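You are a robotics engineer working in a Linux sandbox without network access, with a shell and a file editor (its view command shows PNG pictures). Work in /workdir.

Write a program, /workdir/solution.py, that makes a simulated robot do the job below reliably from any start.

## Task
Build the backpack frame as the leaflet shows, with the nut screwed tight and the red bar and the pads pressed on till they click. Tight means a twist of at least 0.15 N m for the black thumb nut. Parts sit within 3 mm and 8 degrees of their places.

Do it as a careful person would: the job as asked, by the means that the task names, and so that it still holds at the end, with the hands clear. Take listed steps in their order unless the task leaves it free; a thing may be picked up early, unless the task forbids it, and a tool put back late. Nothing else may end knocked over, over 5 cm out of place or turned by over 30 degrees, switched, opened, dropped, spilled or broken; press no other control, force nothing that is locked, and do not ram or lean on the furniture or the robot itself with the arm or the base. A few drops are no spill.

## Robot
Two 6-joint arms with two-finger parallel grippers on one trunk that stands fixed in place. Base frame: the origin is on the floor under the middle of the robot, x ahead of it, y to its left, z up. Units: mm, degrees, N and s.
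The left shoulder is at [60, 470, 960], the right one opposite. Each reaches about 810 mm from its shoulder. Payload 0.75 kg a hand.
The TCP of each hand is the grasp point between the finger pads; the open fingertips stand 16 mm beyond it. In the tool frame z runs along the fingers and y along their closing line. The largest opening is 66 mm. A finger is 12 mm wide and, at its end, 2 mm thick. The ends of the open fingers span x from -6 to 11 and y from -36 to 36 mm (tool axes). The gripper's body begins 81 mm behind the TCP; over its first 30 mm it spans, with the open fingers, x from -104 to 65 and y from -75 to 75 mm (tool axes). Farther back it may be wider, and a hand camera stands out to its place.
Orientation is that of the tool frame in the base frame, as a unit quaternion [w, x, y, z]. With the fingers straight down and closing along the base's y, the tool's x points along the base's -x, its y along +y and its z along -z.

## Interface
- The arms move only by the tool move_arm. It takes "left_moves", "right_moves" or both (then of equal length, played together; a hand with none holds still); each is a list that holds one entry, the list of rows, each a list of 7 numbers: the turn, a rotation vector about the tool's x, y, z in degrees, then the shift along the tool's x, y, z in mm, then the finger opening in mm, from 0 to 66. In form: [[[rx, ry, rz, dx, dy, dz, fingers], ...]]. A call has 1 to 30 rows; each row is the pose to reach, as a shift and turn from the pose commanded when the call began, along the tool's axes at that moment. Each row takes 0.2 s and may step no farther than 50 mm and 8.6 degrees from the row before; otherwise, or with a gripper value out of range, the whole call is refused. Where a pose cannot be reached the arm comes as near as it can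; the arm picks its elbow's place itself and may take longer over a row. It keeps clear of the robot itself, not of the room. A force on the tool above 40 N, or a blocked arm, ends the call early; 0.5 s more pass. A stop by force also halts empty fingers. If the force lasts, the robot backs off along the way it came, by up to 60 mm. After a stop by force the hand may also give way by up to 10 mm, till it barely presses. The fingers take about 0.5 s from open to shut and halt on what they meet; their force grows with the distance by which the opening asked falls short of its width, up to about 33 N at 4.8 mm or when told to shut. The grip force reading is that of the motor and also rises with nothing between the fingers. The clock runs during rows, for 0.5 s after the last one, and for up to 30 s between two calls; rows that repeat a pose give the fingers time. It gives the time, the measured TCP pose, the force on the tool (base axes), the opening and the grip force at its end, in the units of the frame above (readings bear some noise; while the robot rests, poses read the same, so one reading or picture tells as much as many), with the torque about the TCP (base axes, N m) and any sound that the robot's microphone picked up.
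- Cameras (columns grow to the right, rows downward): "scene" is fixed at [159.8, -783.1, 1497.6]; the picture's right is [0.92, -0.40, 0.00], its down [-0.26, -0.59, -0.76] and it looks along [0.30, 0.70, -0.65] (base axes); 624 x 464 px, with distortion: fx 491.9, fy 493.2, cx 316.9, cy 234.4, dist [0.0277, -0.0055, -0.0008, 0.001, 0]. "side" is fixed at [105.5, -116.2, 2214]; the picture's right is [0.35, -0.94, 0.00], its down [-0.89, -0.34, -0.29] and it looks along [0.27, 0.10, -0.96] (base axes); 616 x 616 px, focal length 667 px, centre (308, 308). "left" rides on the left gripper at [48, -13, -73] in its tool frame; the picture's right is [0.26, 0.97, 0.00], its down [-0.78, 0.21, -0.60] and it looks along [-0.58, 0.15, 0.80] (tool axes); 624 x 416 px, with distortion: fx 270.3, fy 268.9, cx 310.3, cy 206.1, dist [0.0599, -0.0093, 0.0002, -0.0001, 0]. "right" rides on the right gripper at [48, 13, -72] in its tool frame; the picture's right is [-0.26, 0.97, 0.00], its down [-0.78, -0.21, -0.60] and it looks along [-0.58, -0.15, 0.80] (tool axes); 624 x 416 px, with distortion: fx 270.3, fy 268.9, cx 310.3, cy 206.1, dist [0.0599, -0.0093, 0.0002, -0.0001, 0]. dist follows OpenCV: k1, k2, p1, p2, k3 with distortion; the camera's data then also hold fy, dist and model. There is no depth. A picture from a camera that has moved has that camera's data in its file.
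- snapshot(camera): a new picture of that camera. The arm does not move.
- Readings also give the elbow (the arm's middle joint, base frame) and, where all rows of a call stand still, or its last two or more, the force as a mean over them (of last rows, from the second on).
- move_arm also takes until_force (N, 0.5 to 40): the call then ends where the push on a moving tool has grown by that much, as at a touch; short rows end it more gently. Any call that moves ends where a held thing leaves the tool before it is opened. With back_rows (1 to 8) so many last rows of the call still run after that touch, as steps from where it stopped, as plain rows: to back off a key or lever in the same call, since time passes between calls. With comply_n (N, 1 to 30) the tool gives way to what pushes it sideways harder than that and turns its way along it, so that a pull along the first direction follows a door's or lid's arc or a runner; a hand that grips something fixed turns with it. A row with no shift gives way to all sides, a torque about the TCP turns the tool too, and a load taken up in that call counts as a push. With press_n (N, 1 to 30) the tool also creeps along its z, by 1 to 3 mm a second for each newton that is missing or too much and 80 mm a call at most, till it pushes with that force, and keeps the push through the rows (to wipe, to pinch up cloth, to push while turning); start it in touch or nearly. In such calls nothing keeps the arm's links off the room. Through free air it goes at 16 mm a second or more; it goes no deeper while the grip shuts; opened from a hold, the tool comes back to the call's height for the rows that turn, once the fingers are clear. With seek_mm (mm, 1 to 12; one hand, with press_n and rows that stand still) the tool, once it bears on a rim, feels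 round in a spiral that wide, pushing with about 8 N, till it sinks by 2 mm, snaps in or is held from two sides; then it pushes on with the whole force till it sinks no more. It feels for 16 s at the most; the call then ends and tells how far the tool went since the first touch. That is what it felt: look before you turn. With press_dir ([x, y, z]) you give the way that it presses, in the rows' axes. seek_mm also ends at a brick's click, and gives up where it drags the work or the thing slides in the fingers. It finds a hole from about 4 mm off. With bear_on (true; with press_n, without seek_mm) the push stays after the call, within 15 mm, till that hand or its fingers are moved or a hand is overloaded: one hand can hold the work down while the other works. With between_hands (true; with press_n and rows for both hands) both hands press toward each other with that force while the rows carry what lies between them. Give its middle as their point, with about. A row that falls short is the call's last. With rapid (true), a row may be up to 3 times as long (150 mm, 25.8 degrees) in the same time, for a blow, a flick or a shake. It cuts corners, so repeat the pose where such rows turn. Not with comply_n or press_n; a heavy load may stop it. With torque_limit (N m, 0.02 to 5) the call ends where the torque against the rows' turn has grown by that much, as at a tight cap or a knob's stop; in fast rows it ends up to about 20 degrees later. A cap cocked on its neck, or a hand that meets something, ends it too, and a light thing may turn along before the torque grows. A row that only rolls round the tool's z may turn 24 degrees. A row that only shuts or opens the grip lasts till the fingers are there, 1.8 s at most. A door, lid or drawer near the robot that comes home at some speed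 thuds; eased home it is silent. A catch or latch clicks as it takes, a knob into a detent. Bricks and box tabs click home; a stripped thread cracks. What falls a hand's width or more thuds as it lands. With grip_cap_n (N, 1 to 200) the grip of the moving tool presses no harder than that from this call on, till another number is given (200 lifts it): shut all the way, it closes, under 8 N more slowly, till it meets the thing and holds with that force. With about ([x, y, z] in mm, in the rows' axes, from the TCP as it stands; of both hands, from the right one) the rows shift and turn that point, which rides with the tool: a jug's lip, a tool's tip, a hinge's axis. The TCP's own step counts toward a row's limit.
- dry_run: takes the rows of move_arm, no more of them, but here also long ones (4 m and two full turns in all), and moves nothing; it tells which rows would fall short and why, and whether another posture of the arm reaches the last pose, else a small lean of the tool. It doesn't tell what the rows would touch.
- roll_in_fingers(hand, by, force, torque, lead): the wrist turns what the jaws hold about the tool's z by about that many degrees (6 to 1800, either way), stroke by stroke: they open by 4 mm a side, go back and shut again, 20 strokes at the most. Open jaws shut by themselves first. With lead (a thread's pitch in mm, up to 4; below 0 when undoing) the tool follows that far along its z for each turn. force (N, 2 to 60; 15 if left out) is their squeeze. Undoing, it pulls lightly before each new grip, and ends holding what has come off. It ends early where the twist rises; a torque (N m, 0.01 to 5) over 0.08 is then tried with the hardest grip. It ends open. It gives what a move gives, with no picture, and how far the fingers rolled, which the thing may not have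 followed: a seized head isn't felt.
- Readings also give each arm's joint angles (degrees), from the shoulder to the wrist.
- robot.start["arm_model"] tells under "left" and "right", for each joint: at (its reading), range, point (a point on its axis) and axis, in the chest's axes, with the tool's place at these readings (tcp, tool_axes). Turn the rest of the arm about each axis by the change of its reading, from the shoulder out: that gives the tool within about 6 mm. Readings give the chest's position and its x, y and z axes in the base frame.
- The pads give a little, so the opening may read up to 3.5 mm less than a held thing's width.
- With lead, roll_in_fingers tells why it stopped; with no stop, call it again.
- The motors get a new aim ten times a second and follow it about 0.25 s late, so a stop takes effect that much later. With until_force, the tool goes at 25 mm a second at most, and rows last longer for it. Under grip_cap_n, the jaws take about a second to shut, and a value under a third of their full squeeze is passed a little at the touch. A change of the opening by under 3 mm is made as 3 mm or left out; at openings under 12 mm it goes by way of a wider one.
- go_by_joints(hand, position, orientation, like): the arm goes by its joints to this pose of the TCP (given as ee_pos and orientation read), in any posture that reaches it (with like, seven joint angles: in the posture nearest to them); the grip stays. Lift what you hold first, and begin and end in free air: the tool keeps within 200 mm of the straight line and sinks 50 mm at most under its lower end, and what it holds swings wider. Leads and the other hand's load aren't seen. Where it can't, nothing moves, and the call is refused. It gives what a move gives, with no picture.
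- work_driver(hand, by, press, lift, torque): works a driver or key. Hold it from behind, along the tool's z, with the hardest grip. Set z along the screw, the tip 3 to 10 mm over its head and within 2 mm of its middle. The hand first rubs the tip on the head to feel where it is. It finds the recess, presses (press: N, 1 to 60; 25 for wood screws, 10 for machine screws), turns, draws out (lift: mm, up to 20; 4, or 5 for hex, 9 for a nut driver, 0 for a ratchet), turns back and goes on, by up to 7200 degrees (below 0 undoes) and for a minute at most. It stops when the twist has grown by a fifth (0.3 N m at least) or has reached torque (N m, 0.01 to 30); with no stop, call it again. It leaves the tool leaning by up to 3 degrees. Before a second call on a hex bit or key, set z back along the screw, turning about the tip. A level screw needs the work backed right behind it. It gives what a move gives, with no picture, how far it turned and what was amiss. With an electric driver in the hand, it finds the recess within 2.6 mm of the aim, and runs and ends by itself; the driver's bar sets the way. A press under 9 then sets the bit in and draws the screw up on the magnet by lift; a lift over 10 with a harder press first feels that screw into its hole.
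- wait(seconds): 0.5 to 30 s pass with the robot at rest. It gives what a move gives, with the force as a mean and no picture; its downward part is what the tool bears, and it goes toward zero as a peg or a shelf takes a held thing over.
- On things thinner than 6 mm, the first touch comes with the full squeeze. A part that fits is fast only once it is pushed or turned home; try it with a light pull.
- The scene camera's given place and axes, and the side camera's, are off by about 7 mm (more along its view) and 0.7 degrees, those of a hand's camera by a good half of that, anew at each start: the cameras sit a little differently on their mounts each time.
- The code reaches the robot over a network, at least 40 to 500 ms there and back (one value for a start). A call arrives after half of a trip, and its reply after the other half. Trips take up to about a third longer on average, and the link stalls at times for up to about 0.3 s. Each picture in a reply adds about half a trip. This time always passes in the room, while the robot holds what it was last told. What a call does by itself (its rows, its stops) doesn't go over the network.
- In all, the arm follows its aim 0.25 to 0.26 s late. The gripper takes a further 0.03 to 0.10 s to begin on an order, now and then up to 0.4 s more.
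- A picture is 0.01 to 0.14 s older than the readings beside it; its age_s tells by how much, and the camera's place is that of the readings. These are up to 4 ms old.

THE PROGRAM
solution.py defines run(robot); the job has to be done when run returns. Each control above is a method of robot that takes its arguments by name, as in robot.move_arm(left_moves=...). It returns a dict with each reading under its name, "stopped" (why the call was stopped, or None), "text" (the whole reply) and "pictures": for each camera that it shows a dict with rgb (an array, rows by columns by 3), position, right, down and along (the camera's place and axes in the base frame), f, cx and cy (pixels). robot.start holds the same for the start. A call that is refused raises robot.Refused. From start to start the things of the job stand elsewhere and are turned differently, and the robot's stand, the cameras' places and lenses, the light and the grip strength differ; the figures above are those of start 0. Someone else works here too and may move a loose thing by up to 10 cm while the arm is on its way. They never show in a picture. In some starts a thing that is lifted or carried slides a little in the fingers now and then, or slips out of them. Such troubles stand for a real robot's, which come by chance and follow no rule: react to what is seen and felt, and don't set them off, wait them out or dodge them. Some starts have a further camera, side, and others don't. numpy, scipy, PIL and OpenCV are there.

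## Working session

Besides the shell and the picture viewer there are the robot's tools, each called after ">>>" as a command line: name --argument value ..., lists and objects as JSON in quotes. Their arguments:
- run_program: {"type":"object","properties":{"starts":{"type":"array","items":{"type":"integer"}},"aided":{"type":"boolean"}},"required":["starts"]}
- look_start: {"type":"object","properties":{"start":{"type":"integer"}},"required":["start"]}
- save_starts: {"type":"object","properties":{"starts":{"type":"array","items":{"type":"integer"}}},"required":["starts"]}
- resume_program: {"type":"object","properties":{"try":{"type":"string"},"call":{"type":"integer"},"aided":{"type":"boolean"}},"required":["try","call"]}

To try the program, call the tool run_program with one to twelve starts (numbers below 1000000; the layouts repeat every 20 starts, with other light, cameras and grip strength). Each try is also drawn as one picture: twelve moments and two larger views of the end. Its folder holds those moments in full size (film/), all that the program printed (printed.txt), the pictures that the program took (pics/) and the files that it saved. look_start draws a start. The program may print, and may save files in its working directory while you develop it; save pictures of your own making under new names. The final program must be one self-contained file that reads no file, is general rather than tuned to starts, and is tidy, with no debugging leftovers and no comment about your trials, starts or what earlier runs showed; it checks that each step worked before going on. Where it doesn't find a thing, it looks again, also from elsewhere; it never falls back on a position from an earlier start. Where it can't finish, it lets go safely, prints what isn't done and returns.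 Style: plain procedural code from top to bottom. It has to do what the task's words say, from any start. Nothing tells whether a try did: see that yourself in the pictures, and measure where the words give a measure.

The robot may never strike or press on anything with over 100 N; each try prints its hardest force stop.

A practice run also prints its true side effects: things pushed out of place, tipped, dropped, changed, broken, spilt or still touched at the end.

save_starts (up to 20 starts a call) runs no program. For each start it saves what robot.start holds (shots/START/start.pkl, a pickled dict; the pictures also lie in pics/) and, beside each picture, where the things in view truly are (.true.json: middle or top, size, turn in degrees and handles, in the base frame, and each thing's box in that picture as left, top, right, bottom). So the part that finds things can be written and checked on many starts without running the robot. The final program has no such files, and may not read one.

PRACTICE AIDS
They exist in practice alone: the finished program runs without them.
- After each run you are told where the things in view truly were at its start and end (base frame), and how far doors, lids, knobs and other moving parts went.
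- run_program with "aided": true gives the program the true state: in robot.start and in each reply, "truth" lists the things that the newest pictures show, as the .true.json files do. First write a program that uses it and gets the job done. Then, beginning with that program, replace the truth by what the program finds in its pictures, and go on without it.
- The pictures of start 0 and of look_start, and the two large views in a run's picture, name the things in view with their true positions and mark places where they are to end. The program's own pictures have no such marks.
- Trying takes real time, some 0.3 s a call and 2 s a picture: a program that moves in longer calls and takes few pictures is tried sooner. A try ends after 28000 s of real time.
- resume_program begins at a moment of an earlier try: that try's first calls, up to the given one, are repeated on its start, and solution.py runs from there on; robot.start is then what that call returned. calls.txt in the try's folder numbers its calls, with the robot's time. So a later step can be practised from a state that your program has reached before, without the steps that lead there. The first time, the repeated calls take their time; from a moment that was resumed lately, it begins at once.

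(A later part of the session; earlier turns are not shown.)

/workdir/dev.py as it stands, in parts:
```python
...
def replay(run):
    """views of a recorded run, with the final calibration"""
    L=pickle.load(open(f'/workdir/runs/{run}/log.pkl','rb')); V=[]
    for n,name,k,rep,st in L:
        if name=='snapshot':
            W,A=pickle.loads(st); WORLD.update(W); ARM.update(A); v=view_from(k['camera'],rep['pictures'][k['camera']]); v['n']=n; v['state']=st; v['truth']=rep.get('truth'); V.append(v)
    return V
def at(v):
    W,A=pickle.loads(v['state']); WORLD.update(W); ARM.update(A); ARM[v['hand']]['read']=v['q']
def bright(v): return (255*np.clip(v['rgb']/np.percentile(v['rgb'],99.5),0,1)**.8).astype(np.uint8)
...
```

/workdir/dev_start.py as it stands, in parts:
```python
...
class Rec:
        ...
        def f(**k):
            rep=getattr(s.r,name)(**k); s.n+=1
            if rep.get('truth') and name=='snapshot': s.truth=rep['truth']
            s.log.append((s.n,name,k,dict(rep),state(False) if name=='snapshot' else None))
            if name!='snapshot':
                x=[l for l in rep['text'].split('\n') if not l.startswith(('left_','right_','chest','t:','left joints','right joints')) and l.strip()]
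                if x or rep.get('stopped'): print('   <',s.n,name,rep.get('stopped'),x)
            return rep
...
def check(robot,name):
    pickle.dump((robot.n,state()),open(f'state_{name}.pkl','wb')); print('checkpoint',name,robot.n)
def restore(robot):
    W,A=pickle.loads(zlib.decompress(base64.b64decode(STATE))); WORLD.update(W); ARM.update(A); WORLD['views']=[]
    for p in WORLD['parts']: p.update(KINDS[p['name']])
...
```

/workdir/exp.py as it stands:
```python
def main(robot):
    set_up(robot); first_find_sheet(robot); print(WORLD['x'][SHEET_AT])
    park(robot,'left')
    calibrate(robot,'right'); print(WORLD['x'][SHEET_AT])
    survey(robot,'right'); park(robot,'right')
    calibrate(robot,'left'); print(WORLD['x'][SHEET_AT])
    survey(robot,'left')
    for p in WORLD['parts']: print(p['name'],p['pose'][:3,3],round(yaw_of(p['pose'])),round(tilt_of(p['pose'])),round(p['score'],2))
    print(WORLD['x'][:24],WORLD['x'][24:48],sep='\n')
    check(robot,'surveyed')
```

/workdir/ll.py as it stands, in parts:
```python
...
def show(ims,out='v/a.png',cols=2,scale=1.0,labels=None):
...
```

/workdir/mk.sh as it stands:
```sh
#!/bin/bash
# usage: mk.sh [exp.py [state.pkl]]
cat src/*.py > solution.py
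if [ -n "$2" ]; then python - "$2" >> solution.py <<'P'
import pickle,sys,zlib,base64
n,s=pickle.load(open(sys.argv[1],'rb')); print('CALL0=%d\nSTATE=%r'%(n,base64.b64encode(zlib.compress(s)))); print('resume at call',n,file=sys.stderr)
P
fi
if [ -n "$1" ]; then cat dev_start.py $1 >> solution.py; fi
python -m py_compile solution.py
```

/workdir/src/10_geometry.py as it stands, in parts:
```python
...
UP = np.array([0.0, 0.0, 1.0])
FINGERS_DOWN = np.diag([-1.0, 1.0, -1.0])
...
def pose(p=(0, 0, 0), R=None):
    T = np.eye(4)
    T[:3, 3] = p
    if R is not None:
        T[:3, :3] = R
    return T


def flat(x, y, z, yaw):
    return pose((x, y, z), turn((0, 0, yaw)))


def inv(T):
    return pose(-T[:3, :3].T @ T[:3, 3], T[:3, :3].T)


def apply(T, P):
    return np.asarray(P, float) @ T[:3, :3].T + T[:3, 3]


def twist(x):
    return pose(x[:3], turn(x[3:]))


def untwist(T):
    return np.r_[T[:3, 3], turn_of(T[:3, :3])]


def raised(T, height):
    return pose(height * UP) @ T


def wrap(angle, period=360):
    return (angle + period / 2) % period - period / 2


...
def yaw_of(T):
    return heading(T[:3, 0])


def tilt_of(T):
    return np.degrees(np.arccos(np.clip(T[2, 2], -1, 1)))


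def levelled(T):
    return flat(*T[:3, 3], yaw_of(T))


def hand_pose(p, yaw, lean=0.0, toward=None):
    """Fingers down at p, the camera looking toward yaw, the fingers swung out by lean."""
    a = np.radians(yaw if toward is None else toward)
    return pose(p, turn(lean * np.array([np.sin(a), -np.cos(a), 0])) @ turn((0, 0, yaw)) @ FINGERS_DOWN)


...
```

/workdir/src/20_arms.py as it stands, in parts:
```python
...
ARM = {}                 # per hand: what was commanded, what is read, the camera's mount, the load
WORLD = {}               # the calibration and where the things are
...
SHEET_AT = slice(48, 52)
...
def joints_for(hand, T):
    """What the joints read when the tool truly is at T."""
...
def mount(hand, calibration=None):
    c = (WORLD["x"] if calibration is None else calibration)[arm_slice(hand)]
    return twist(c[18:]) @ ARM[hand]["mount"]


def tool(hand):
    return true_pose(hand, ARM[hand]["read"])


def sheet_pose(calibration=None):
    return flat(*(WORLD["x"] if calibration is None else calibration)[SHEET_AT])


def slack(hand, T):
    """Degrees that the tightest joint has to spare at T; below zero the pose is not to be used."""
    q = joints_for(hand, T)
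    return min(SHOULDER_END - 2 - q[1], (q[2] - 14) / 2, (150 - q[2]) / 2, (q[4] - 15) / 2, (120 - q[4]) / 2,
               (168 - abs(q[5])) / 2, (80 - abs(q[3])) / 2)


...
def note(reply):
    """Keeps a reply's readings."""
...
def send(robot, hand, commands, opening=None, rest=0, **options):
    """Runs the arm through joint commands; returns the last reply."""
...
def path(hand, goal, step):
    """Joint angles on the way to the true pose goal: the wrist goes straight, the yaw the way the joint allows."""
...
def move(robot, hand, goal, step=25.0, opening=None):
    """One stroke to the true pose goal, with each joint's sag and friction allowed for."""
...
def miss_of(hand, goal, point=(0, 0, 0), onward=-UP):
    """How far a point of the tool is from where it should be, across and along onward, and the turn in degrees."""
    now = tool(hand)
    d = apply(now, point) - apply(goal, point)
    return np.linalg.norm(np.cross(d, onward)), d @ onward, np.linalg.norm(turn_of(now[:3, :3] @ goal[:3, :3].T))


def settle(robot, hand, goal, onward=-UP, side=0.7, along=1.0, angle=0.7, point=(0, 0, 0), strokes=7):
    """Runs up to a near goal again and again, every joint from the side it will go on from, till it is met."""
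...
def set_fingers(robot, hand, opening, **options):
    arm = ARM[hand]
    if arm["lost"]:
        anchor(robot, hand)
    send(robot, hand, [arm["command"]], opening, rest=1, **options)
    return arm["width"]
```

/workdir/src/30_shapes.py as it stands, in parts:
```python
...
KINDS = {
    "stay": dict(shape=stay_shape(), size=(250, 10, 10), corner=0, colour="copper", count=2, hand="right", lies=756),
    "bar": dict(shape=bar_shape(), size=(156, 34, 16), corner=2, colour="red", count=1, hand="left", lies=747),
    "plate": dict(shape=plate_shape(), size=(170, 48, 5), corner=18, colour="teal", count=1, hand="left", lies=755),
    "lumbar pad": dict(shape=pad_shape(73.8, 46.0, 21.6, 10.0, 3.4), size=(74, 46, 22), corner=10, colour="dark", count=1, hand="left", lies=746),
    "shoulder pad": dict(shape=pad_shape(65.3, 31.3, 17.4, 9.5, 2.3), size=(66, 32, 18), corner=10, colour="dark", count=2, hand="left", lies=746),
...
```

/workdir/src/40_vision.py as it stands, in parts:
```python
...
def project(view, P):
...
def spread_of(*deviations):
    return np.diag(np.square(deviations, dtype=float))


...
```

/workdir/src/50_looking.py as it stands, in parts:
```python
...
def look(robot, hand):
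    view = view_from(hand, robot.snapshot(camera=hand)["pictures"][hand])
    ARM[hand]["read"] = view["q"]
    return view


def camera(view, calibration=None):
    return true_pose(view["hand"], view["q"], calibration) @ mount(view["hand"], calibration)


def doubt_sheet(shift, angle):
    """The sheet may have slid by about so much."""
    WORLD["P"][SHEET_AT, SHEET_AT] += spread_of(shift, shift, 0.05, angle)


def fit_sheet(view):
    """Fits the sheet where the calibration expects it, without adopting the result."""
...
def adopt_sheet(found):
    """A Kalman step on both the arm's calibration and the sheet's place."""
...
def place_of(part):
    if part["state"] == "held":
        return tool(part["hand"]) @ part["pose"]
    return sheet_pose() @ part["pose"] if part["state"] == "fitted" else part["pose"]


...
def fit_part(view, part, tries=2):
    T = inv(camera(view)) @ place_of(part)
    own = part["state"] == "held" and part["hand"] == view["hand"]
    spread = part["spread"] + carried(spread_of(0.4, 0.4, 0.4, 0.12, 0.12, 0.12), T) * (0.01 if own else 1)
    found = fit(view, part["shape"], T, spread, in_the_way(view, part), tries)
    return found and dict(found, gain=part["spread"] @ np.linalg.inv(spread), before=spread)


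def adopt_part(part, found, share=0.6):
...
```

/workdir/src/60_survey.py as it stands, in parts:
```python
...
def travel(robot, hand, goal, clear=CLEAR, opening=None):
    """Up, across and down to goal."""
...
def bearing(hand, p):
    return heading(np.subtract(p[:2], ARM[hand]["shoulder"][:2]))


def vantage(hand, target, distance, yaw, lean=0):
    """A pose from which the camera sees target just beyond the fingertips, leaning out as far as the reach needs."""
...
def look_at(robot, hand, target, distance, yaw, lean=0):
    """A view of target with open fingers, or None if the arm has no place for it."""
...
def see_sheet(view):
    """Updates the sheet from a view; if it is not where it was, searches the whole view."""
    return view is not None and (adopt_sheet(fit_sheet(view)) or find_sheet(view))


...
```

```bash
cd /workdir && cat > t.py <<'P'
exec(open('dev.py').read())
V=replay('009_start18'); at(V[-1])
for ly in (0,-90,90,180):
  L=hand_pose((440,90,960),ly,75,-80)
  print(ly,joints_for('left',L),slack('left',L))
L=hand_pose((440,90,960),-90,75,-80); tgt=apply(L,(0,0,18))
best=[]
for lean in range(30,100,10):
  for tw in range(40,130,10):
    for yaw in range(-180,180,30):
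      T=hand_pose((0,0,0),yaw,lean,tw); T[:3,3]=tgt-T[:3,:3]@(48-.2*150,0,150-73)
      cam=T@mount('right'); d=cam[:3,3]-tgt; d/=np.linalg.norm(d)
      if slack('right',T)>3: best.append((round(d@L[:3,2],2),lean,tw,yaw,round(slack('right',T)),T[:3,3]))
for b in sorted(best,key=lambda b:-b[0])[:10]: print(b)
P
python t.py
```

```text
0 [ -28.97   33.96   98.27 -105.89   49.36   47.77] -12.947168819194658
-90 [ -28.97   33.96   98.27 -105.89   49.37  137.77] -12.946360266068005
90 [ -28.97   33.96   98.27 -105.89   49.36  -42.23] -12.946861057330707
180 [ -28.97   33.96   98.27 -105.89   49.37 -132.23] -12.946052504204054
(np.float64(0.94), 70, 100, 120, 3, array([ 448.52,    6.25,  997.57]))
(np.float64(0.93), 70, 110, 120, 6, array([ 462.76,    9.51,  998.33]))
(np.float64(0.92), 70, 100, 90, 4, array([ 457.61,    8.13,  998.33]))
(np.float64(0.92), 70, 110, 90, 6, array([ 471.57,   12.43,  997.57]))
(np.float64(0.9), 70, 110, 150, 5, array([ 455.28,    5.36,  994.63]))
(np.float64(0.87), 60, 100, 120, 11, array([  447.07,    14.47,  1008.49]))
(np.float64(0.87), 70, 100, 60, 4, array([ 466.16,    8.27,  994.63]))
(np.float64(0.87), 70, 110, 60, 6, array([ 479.37,   13.32,  992.55]))
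(np.float64(0.86), 60, 90, 120, 10, array([  434.02,    13.99,  1007.34]))
(np.float64(0.86), 60, 110, 120, 9, array([  459.86,    17.47,  1009.19]))
```

```bash
cd /workdir && cat > xlib.py <<'P'
TIP=15.7
def part_named(name,k=0): return [p for p in WORLD['parts'] if p['name']==name][k]
def tru(robot,key): return [(t['centre'],t.get('yaw'),t.get('tilt')) for t in (robot.truth or []) if key in t['name']]
def brief(f): return None if not f else (round(f['met']),round(f['share'],2),f['x'])
def grip_pose(part,yaw,tips,x=2.5):
    T=place_of(part); c=apply(T,(0,0,part['size'][2]/2)); a=np.radians(yaw)
    return hand_pose(c+(x*np.cos(a),x*np.sin(a),-part['size'][2]/2+tips+TIP),yaw)
def shift(robot,hand,goal,step=10,opening=None,rest=1,**o):
    arm=ARM[hand]; arm['command']=arm['read']; r=send(robot,hand,path(hand,goal,step),opening,rest,**o); arm['lost']=True; return r
def pick(robot,hand,part,tips=3,yaw=None,x=2.5,**o):
    def yw():
        if yaw is not None: return yaw
        y=yaw_of(place_of(part)); b=bearing(hand,place_of(part)[:3,3]); return b+wrap(y-b,180)
    for i in range(2):
        G=grip_pose(part,yw(),tips,x); travel(robot,hand,raised(G,part['size'][2]+18),opening=66)
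        v=look(robot,hand); part['spread']=part['spread']+spread_of(2,2,1.5,1,1,1.5 if part['name']!='nut' else 0); f=fit_part(v,part,3); adopt_part(part,f)
        print('  look',part['name'],brief(f),part['pose'][:3,3],yaw_of(part['pose']),tilt_of(part['pose']))
        if f and np.linalg.norm(f['x'][:3])<2.5: break
    G=grip_pose(part,yw(),tips,x)
    print('  settle',settle(robot,hand,raised(G,8),side=1,along=1.5,angle=1)); move(robot,hand,G,4); print('  miss',miss_of(hand,G))
    w=set_fingers(robot,hand,0,**o); print('  width',w)
    X=inv(tool(hand))@part['pose']; print('  before',untwist(X@pose((0,0,0),FINGERS_DOWN)))
    part.update(state='held',hand=hand,pose=X,spread=spread_of(1.5,1.5,1.5,3,3,3) if part['name']!='nut' else spread_of(1.5,1.5,1.5,8,8,1e-3),G=G)
    move(robot,hand,raised(G,50),10)
    v=look(robot,hand); f=fit_part(v,part,3); adopt_part(part,f); print('  in hand',brief(f),part['pose'][:3,3],part['pose'][:3,2],'w',ARM[hand]['width'])
def put_back(robot,hand,part):
    G=part['G']; travel(robot,hand,raised(G,10),clear=850); move(robot,hand,raised(G,1),4); set_fingers(robot,hand,66)
    part.update(state='loose',pose=place_of(part)); move(robot,hand,raised(G,50),10)
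P
cat > exp0.py <<'P'
def main(robot):
    restore(robot); note(robot.start)
    L=hand_pose((440,90,960),0,75,-80)
    R=hand_pose((457,0,998),90,70,100)
    move(robot,'right',hand_pose((400,-200,980),60,30,80))
    move(robot,'right',R)
    for name in ('shoulder pad','bar','lumbar pad','nut'):
        p=part_named(name); print(name)
        pick(robot,'left',p,tips=3 if name!='nut' else 4,yaw=0 if name=='nut' else None,x=2.5 if name!='nut' else 0)
        move(robot,'left',raised(tool('left'),130))
        move(robot,'left',hand_pose((440,250,960),-30,40,-60))
        move(robot,'left',L); look(robot,'right'); print('w',ARM['left']['width'])
        move(robot,'left',hand_pose((440,250,960),-30,40,-60))
        move(robot,'left',raised(p['G'],150))
        put_back(robot,'left',p)
P
cat xlib.py exp0.py > exp.py; ./mk.sh exp.py runs/009_start18/state_surveyed.pkl
```

```text
resume at call 49
```

>>> resume_program --try "009_start18" --call 49 --aided true

```text
start 18: the program ran to its end; ended at 252 s after 84 calls; force stops 0; side effects: none; picture: runs/011_start18/film.png
truly, at the start (base frame, mm): frame stay middle [491.0, -273.0, 761.0], turned 106.0 degrees; frame stay middle [507.0, -331.0, 761.0], turned 106.0 degrees; teal hip plate middle [580.0, 450.0, 758.0], turned -90.0 degrees; red top bar middle [585.0, 365.0, 756.0], turned -90.0 degrees; black thumb nut middle [471.0, 309.0, 752.0], turned 166.0 degrees; shoulder pad middle [448.0, 453.0, 757.0], turned -90.0 degrees; shoulder pad middle [385.0, 453.0, 757.0], turned -90.0 degrees; lumbar pad middle [382.0, 297.0, 756.0], turned 171.0 degrees; pad board middle [520.0, 405.0, 748.0], turned -90.0 degrees; backpack frame sheet middle [520.0, 130.0, 755.0], turned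 -90.0 degrees; stay board middle [499.0, -303.0, 750.0], turned -74.0 degrees
truly, at the end (base frame, mm): frame stay middle [491.0, -273.0, 761.0], turned 106.0 degrees; frame stay middle [507.0, -331.0, 761.0], turned 106.0 degrees; teal hip plate middle [580.0, 450.0, 758.0], turned -90.0 degrees; red top bar middle [538.0, 367.0, 756.0], turned -93.0 degrees; black thumb nut middle [473.0, 308.0, 751.0], turned 167.0 degrees; shoulder pad middle [448.0, 455.0, 757.0], turned -89.0 degrees; shoulder pad middle [385.0, 453.0, 757.0], turned -90.0 degrees; lumbar pad middle [383.0, 296.0, 756.0], turned 171.0 degrees; pad board middle [520.0, 405.0, 748.0], turned -90.0 degrees; backpack frame sheet middle [520.0, 129.0, 755.0], turned -90.0 degrees; leaflet middle [821.0, 13.0, 873.0], turned -94.0 degrees; stay board middle [499.0, -303.0, 750.0], turned -74.0 degrees; lining middle [876.0, 437.0, 759.0], its own corners [[847.0, 498.0, 741.0], [773.0, 376.0, 752.0], [960.0, 433.0, 741.0], [882.0, 556.0, 741.0]], 30% lying open
shoulder pad
  look shoulder pad (80, np.float64(0.89), array([-0.08,  0.56,  5.22,  2.62, -0.28, -0.06])) [ 445.62  454.65  749.31] 90.09400919983345 1.1848632380228397
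  look shoulder pad (77, np.float64(0.91), array([-0.11, -0.34,  0.30, -0.22, -0.09, -0.01])) [ 445.94  454.55  749.59] 90.08512753963038 1.3934551679480507
  settle True
  miss (np.float64(0.6421370758899749), np.float64(0.1735914272659329), np.float64(0.4270735533999915))
  width 31.0
  before [  3.50  -1.99  18.48   1.46   1.36 179.93]
  in hand (86, np.float64(1.0), array([ 0.37, -1.27,  1.34,  0.41,  0.43,  0.03])) [ 3.85 -0.74 17.11] [-0.01 -0.01 -1.00] w 31.0
w 31.0
bar
  look bar (12, np.float64(0.08), array([-2.24,  0.40, -1.43, -0.29,  1.07, -0.13])) [ 580.42  366.19  749.33] -0.04094369871744487 0.23620286953414413
  look bar (92, np.float64(0.58), array([-3.02, 12.07, -1.51, -0.13,  0.35,  0.88])) [ 580.42  366.19  749.33] -0.04094369871744487 0.23620286953414413
  settle True
  miss (np.float64(2.0200925201361732), np.float64(2.867595136776572), np.float64(0.5184948192927262))
  width 32.4
  before [ 0.50  0.04 15.74  0.51 -0.22 -0.04]
  in hand (70, np.float64(0.44), array([-0.09, -0.98, -1.30, -0.35, -0.02, -4.84])) [  0.50   0.04  15.74] [ 0.00  0.01 -1.00] w 32.4
w 32.0
lumbar pad
  look lumbar pad (87, np.float64(0.78), array([ 2.08,  1.17,  6.79, -1.46, -4.00,  0.78])) [ 379.31  298.28  746.35] 80.52097853925981 8.16843561804912
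  look lumbar pad (89, np.float64(0.81), array([ 0.48, -0.26,  0.33,  0.09, -0.29, -0.03])) [ 379.62  298.63  746.72] 80.48709626191263 8.469308730594747
  settle True
  miss (np.float64(1.127668066396661), np.float64(0.35418830507592247), np.float64(0.29723848457446445))
  width 45.4
  before [  5.02  -0.01  18.10  13.45  -1.67 179.34]
  in hand (115, np.float64(0.96), array([ 0.52,  0.83, -0.40,  0.04,  0.50,  0.25])) [ 5.59 -0.84 18.41] [-0.14  0.02 -0.99] w 45.4
w 45.4
nut
  look nut (38, np.float64(0.79), array([-1.56,  1.55,  0.34,  1.67, -1.82, -0.00])) [ 466.20  312.86  745.85] -0.1986029830043543 28.18150022276664
  settle True
  miss (np.float64(0.8640350783044036), np.float64(-1.1395018443059826), np.float64(0.21552207200337078))
  width 26.3
  before [ -1.19   2.32  18.14 -28.12   0.81   0.20]
  in hand (45, np.float64(0.93), array([ 0.98,  0.15,  1.08,  1.86, -0.92,  0.00])) [-2.18  1.95 17.13] [ 0.00 -0.50 -0.87] w 26.3
w 26.3
```

```bash
cd /workdir && cat > t.py <<'P'
exec(open('dev.py').read())
V=replay('011_start18'); print([(v['n'],v['hand']) for v in V])
ll.show([bright(v) for v in V if v['hand']=='right'],cols=2,scale=1.3)
ll.show([bright(v) for v in V if v['hand']=='left'],'v/b.png',cols=3,scale=0.8)
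P
python t.py
```

```text
[(54, 'left'), (56, 'left'), (61, 'left'), (65, 'right'), (75, 'left'), (77, 'left'), (83, 'left'), (87, 'right'), (97, 'left'), (99, 'left'), (104, 'left'), (108, 'right'), (118, 'left'), (123, 'left'), (127, 'right')]
```

View /workdir/v/a.png

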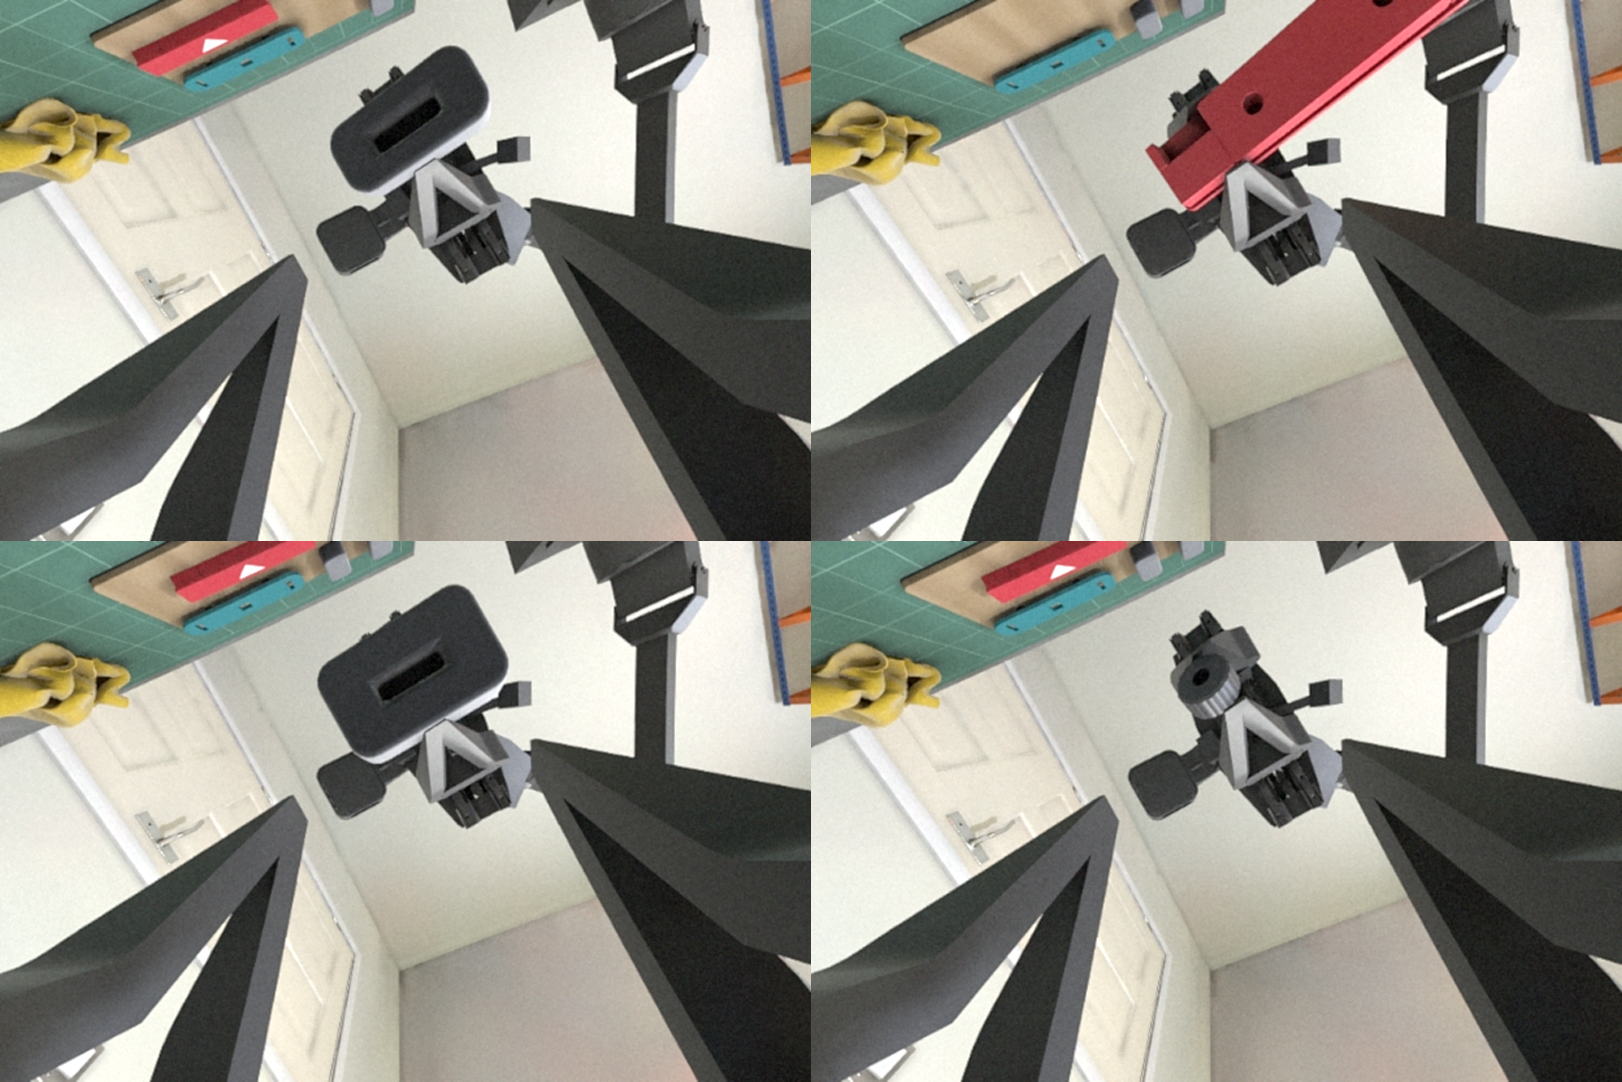

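View /workdir/v/b.png

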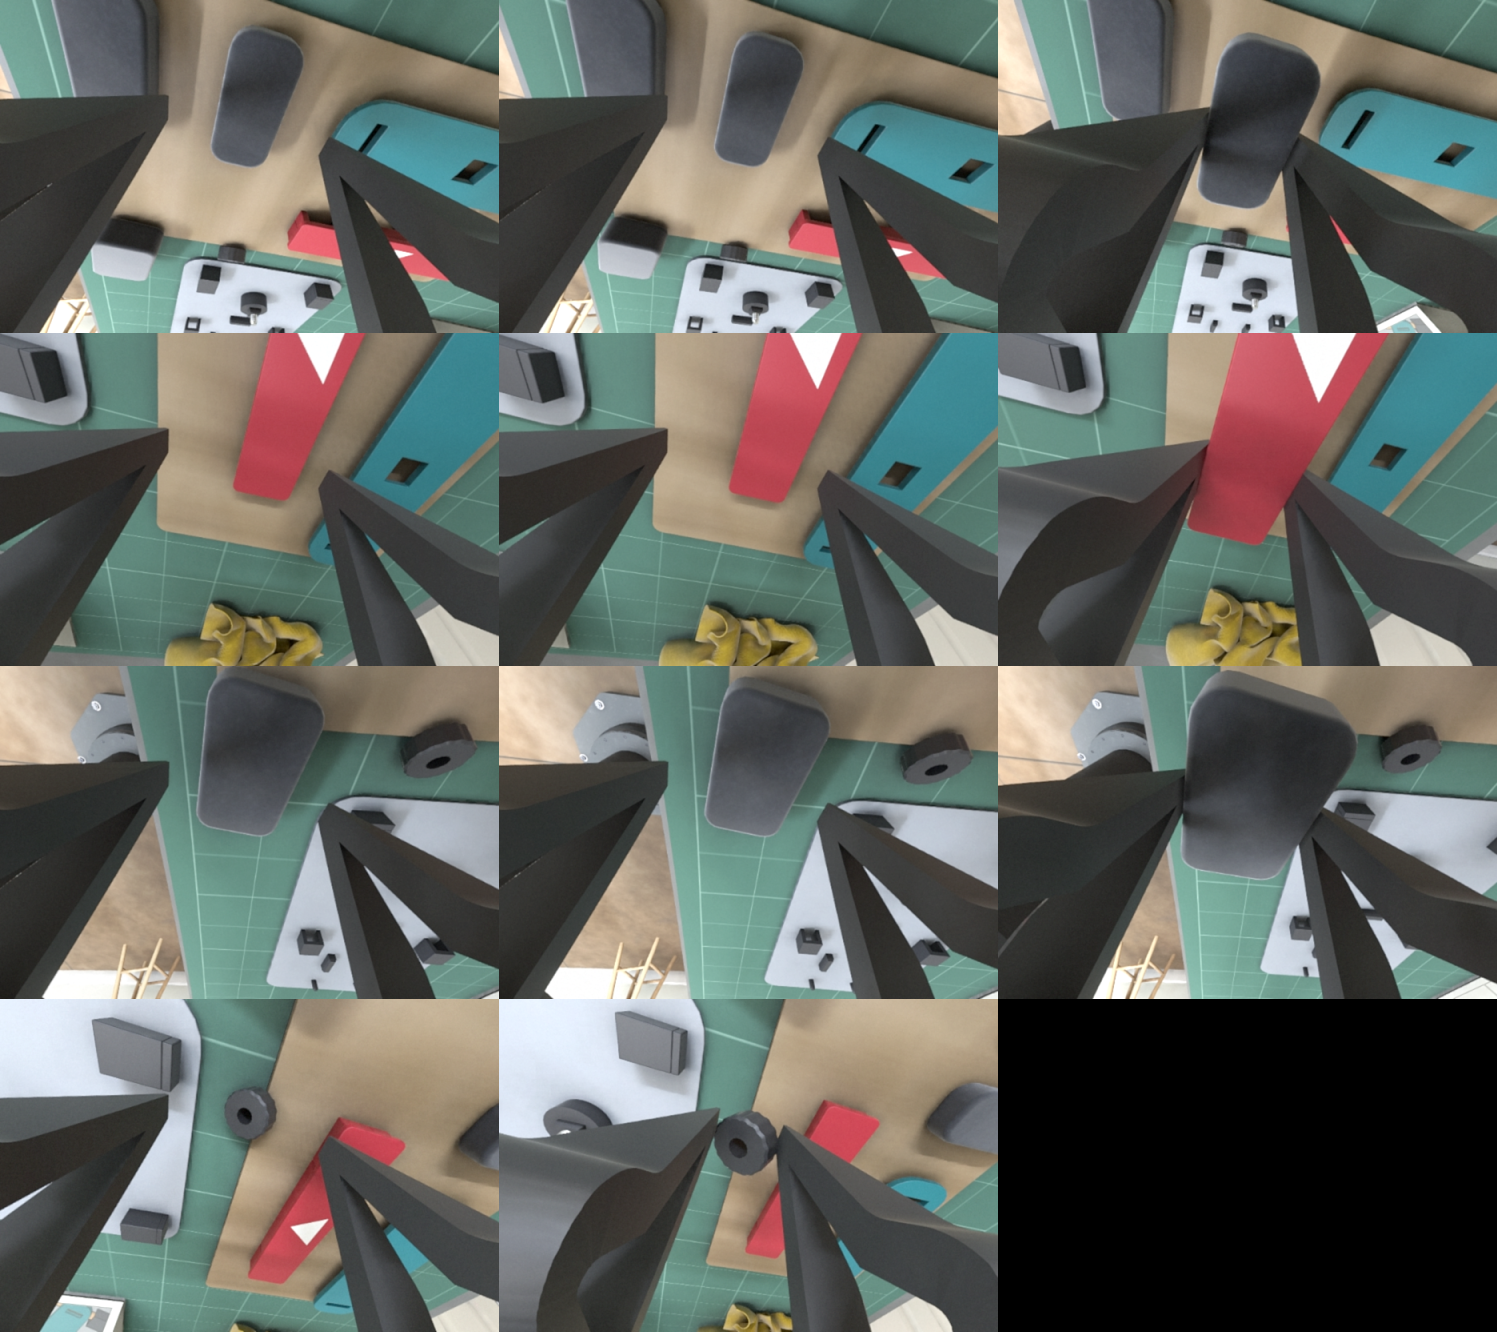

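```bash
cd /workdir && cat > t.py <<'P'
exec(open('dev.py').read())
V=replay('011_start18'); ims=[]
for v,name in zip([v for v in V if v['hand']=='right'],('shoulder pad','bar','lumbar pad','nut')):
    at(v); p=[p for p in WORLD['parts'] if p['state']=='held'][0]; p.update(KINDS[p['name']])
    X=p['pose'].copy()
    if name=='bar': X=X@pose((-43,0,0))
    T=inv(camera(v))@tool('left')@X
    k=8; x,y=np.meshgrid(np.arange(-90*k,90*k)/k,np.arange(-26*k,26*k)/k)
    uv=project(v,apply(T,np.dstack([x,y,0*x])))
    im=cv2.remap((255*np.clip(v['rgb']/160.,0,1)**.6).astype(np.uint8),np.float32(uv),None,cv2.INTER_CUBIC)
    for g in range(-90,90,10):
        for h in range(-20,21,10): cv2.circle(im,((g+90)*k,(h+26)*k),2,(0,255,0),-1)
    ims.append(im)
ll.show(ims,cols=1)
P
python t.py
```

```text
(no output)
```

View /workdir/v/a.png

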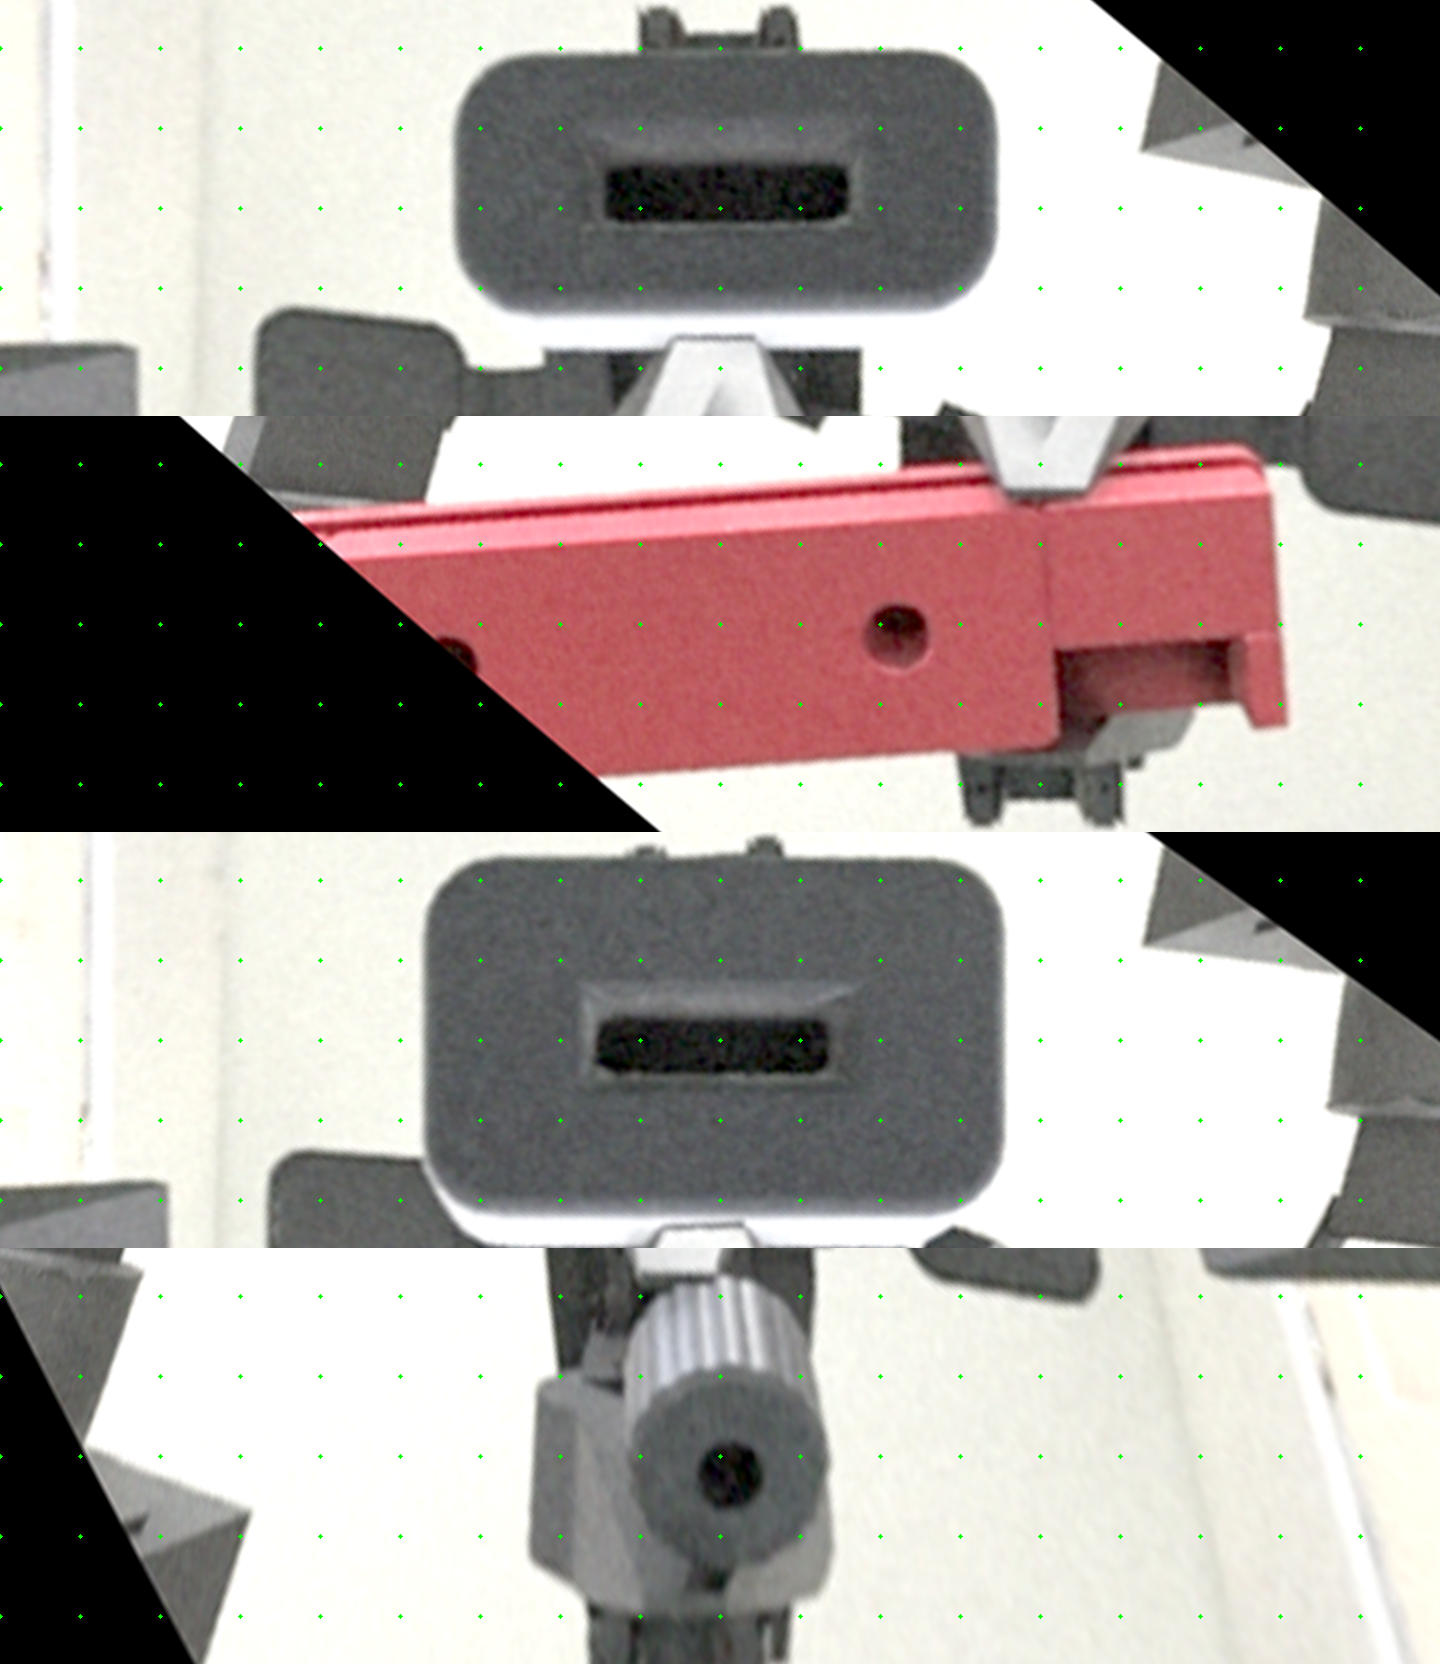

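```bash
cd /workdir && cat >> xlib.py <<'P'
def tsheet(robot): return tru(robot,'frame sheet')
def drag(robot,goals,lift=1.5,hand='left',handle=None,opening=45):
    H=hand_pose((-125,-62,TIP+4),0) if handle is None else handle
    travel(robot,hand,raised(sheet_pose()@H,45),opening=66); v=look(robot,hand); doubt_sheet(1,0.5); f=fit_sheet(v); print('  sheet',brief(f),adopt_sheet(f),WORLD['x'][SHEET_AT],tsheet(robot))
    G=sheet_pose()@H; ARM[hand]['opening']=opening
    settle(robot,hand,raised(G,16),side=1,along=1.5,angle=1); move(robot,hand,G,4); print('  miss',miss_of(hand,G)); print('  width',set_fingers(robot,hand,0))
    X=inv(tool(hand))@sheet_pose()
    for g in goals:
        r=move(robot,hand,raised(g@H,lift),8); print('  miss',miss_of(hand,raised(g@H,lift)),ARM[hand]['force'],ARM[hand]['width'])
    S=tool(hand)@X; set_fingers(robot,hand,opening); move(robot,hand,raised(tool(hand),45),10,66)
    WORLD['x'][[48,49,51]]=S[0,3],S[1,3],yaw_of(S); print('  expect',WORLD['x'][SHEET_AT]); doubt_sheet(8,5)
    v=look(robot,hand); f=fit_sheet(v); print('  sheet',brief(f),see_sheet(v),WORLD['x'][SHEET_AT],tsheet(robot))
P
cat > exp0.py <<'P'
def main(robot):
    restore(robot); note(robot.start)
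    drag(robot,[flat(510,90,743,-90),flat(430,90,743,-90)])
    drag(robot,[flat(430,90,743,-105)])
    check(robot,'dragged')
    drag(robot,[flat(440,110,743,-135)])
    drag(robot,[flat(520,110,743,-90)])
P
cat xlib.py exp0.py > exp.py; ./mk.sh exp.py runs/009_start18/state_surveyed.pkl
```

```text
resume at call 49
```

>>> resume_program --try "009_start18" --call 49 --aided true

```text
start 18: the program ran to its end; ended at 147 s after 38 calls; force stops 0; side effects: none; picture: runs/012_start18/film.png
truly, at the start (base frame, mm): frame stay middle [491.0, -273.0, 761.0], turned 106.0 degrees; frame stay middle [507.0, -331.0, 761.0], turned 106.0 degrees; teal hip plate middle [580.0, 450.0, 758.0], turned -90.0 degrees; red top bar middle [585.0, 365.0, 756.0], turned -90.0 degrees; black thumb nut middle [471.0, 309.0, 752.0], turned 166.0 degrees; shoulder pad middle [448.0, 453.0, 757.0], turned -90.0 degrees; shoulder pad middle [385.0, 453.0, 757.0], turned -90.0 degrees; lumbar pad middle [382.0, 297.0, 756.0], turned 171.0 degrees; pad board middle [520.0, 405.0, 748.0], turned -90.0 degrees; backpack frame sheet middle [520.0, 130.0, 755.0], turned -90.0 degrees; stay board middle [499.0, -303.0, 750.0], turned -74.0 degrees
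truly, at the end (base frame, mm): frame stay middle [491.0, -273.0, 761.0], turned 106.0 degrees; frame stay middle [507.0, -331.0, 761.0], turned 106.0 degrees; teal hip plate middle [580.0, 450.0, 758.0], turned -90.0 degrees; red top bar middle [585.0, 365.0, 756.0], turned -90.0 degrees; black thumb nut middle [471.0, 309.0, 752.0], turned 166.0 degrees; shoulder pad middle [448.0, 453.0, 757.0], turned -90.0 degrees; shoulder pad middle [385.0, 453.0, 757.0], turned -90.0 degrees; lumbar pad middle [382.0, 297.0, 756.0], turned 171.0 degrees; backpack frame sheet middle [520.0, 106.0, 755.0], turned -91.0 degrees; pad board middle [520.0, 405.0, 748.0], turned -90.0 degrees; stay board middle [499.0, -303.0, 750.0], turned -74.0 degrees; teal cord lock barrel middle [660.0, -595.0, 764.0], turned -90.0 degrees; leaflet middle [821.0, 13.0, 873.0], turned -94.0 degrees; red cord lock barrel middle [720.0, -595.0, 764.0], turned -90.0 degrees; barrel block middle [720.0, -595.0, 746.0], turned -90.0 degrees
,  0.11, -0.01,  0.03,  0.03])) True [516.79 130.00 743.52 -90.05] [([520.0, 130.0, 755.0], -90.0, 0)]
  miss (np.float64(1.1920663329772676), np.float64(1.1368312142851664), np.float64(0.3206503502152368))
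  width 19.4
  miss (np.float64(0.9529481741512281), np.float64(0.2797531022018802), np.float64(0.5972598415598319)) [-6.40  4.90  1.40] 19.4
  miss (np.float64(1.919340409171488), np.float64(2.4843585960400105), np.float64(0.9284912069361309)) [ 6.50 -5.20 -6.30] 19.4
  expect [433.02  93.32 743.52 -89.00]
  sheet (363, np.float64(0.96), array([-0.31,  0.02,  0.15,  0.01,  0.04,  0.01])) True [432.92  93.64 743.59 -88.99] [([436.0, 94.0, 755.0], -89.0, 0)]
  sheet (353, np.float64(0.95), array([-0.30,  0.05, -0.08, -0.03,  0.05,  0.07])) True [432.99  93.82 743.64 -88.93] [([436.0, 94.0, 755.0], -89.0, 0)]
  miss (np.float64(0.6323292114021657), np.float64(-0.04097057544117888), np.float64(0.1509854970824705))
  width 19.4
  miss (np.float64(0.9339461298392959), np.float64(-0.09586039564601379), np.float64(0.7595166037869933)) [-5.60  3.90  1.80] 19.4
  expect [ 431.69   90.21  743.64 -104.35]
  sheet (357, np.float64(0.96), array([ 0.18,  0.96, -0.00, -0.01,  0.03, -0.05])) True [ 432.57   89.72  743.65 -104.40] [([436.0, 90.0, 755.0], -104.0, 0)]
checkpoint dragged 69
  sheet (355, np.float64(0.96), array([-0.14,  0.14,  0.03,  0.01,  0.04, -0.00])) True [ 432.66   89.76  743.66 -104.41] [([436.0, 90.0, 755.0], -104.0, 0)]
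  miss (np.float64(1.5166385164019829), np.float64(0.8384213357912813), np.float64(0.27768520900622123))
  width 19.4
  miss (np.float64(2.345160726022134), np.float64(1.4605429455107242), np.float64(0.0845471983284408)) [-6.80  4.10  0.10] 19.4
  expect [ 437.23  107.25  743.66 -134.97]
  sheet (354, np.float64(0.95), array([-0.61,  0.36,  0.23,  0.03,  0.04, -0.38])) True [ 437.90  107.31  743.68 -135.35] [([441.0, 107.0, 755.0], -135.0, 0)]
  sheet (354, np.float64(0.96), array([-0.04,  0.14, -0.01,  0.01,  0.05, -0.01])) True [ 437.92  107.17  743.68 -135.36] [([441.0, 107.0, 755.0], -135.0, 0)]
  miss (np.float64(1.6056826892002516), np.float64(0.10132240198947784), np.float64(0.18921857107655699))
  width 19.4
  miss (np.float64(3.061571442456779), np.float64(1.8004126426384346), np.float64(0.6031585560019033)) [ 8.70 -5.20 -5.60] 19.4
  expect [518.22 106.79 743.68 -90.51]
  sheet (358, np.float64(0.96), array([ 0.36, -1.55,  0.04, -0.00,  0.01, -0.22])) True [516.68 106.41 743.69 -90.73] [([520.0, 106.0, 755.0], -91.0, 0)]
```

```bash
cd /workdir && cat >> xlib.py <<'P'
def rel(part):
    X=inv(sheet_pose())@place_of(part); return 'tip',apply(X,(125,0,5)),'rear',apply(X,(-125,0,5))
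def pick_stay(robot,part,lean=15,back=25,depth=3.5):
    hand='right'
    if abs(wrap(yaw_of(part['pose'])-bearing(hand,part['pose'][:3,3])))>90: part['pose']=part['pose']@flat(0,0,0,180)
    v=look_at(robot,hand,apply(part['pose'],(-105,0,5)),150,yaw_of(part['pose'])); part['spread']=spread_of(3,3,3,1e-3,1,1); f=fit_part(v,part,3); adopt_part(part,f)
    print('  look',brief(f),part['pose'][:3,3],yaw_of(part['pose']),tilt_of(part['pose']),tru(robot,'frame stay'))
    v=look_at(robot,hand,apply(part['pose'],(-90,0,5)),150,yaw_of(part['pose'])+70); f=fit_part(v,part,3); adopt_part(part,f)
    print('  look',brief(f),part['pose'][:3,3],yaw_of(part['pose']),tilt_of(part['pose']))
    a=np.radians(lean); G=levelled(part['pose'])@hand_pose((0,0,0),0,lean)
    G[:3,3]=apply(part['pose'],(-125+back,0,5))-depth*UP-G[:3,:3]@(8.3,0,TIP)
    travel(robot,hand,raised(G,25),opening=36)
    print('  settle',settle(robot,hand,raised(G,4),side=1,along=.7,angle=.7)); move(robot,hand,G,2); print('  miss',miss_of(hand,G))
    print('  width',set_fingers(robot,hand,0),miss_of(hand,G))
    X=inv(tool(hand))@part['pose']; X[1,3]=0
    part.update(state='held',hand=hand,pose=X,spread=spread_of(2,2,2,1e-3,.7,1))
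    move(robot,hand,raised(G,55),8)
def stay_goal(part,tip,v,high=0,pitch=0):
    """tool pose that puts the tip at u=tip"""
    S=sheet_pose()@flat(tip,v,high,180)@twist(np.array([0,0,0,0,pitch,0]))@pose((-125,0,0))
    return S@inv(part['pose'])
def eye(robot,part,u=None,v=0,d=150):
    if u is not None: 
        T=vantage('left',apply(sheet_pose(),(u,v,0)),d,yaw_of(sheet_pose())); travel(robot,'left',T,opening=66)
    w=look(robot,'left'); doubt_sheet(2,1); f=fit_sheet(w); adopt_sheet(f); print('  sheet',brief(f),WORLD['x'][SHEET_AT])
    print('  before',*rel(part)); f=fit_part(w,part,3); adopt_part(part,f); print('  stay',brief(f)); print('  after ',*rel(part))
P
cat > exp0.py <<'P'
def main(robot):
    restore(robot); note(robot.start)
    p=part_named('stay'); pick_stay(robot,p); V=-62
    G=stay_goal(p,45,V,4,0.4); print(slack('right',G)); travel(robot,'right',G,clear=815)
    settle(robot,'right',G); eye(robot,p,0,V)
    check(robot,'hover')
    on=-sheet_pose()[:3,0]
    G=stay_goal(p,35,V,0,0.4); print(settle(robot,'right',G,onward=on,point=apply(p['pose'],(125,0,5)),side=1)); eye(robot,p)
    G=stay_goal(p,-10,V,0,0.4); move(robot,'right',G,5); print(ARM['right']['force']); eye(robot,p)
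    G=stay_goal(p,-100,V,0,0.4); move(robot,'right',G,7); print(ARM['right']['force']); eye(robot,p,-140,V)
    G=stay_goal(p,-137,V,0,0.4); move(robot,'right',G,4); print(ARM['right']['force']); eye(robot,p)
    G=stay_goal(p,-141,V,0,0.4); move(robot,'right',G,4); print(ARM['right']['force']); eye(robot,p)
    set_fingers(robot,'right',25); p.update(state='fitted',pose=inv(sheet_pose())@place_of(p)); move(robot,'right',raised(tool('right'),50),8); eye(robot,p)
    check(robot,'stay1')
P
cat xlib.py exp0.py > exp.py; ./mk.sh exp.py runs/012_start18/state_dragged.pkl
```

```text
resume at call 69
```

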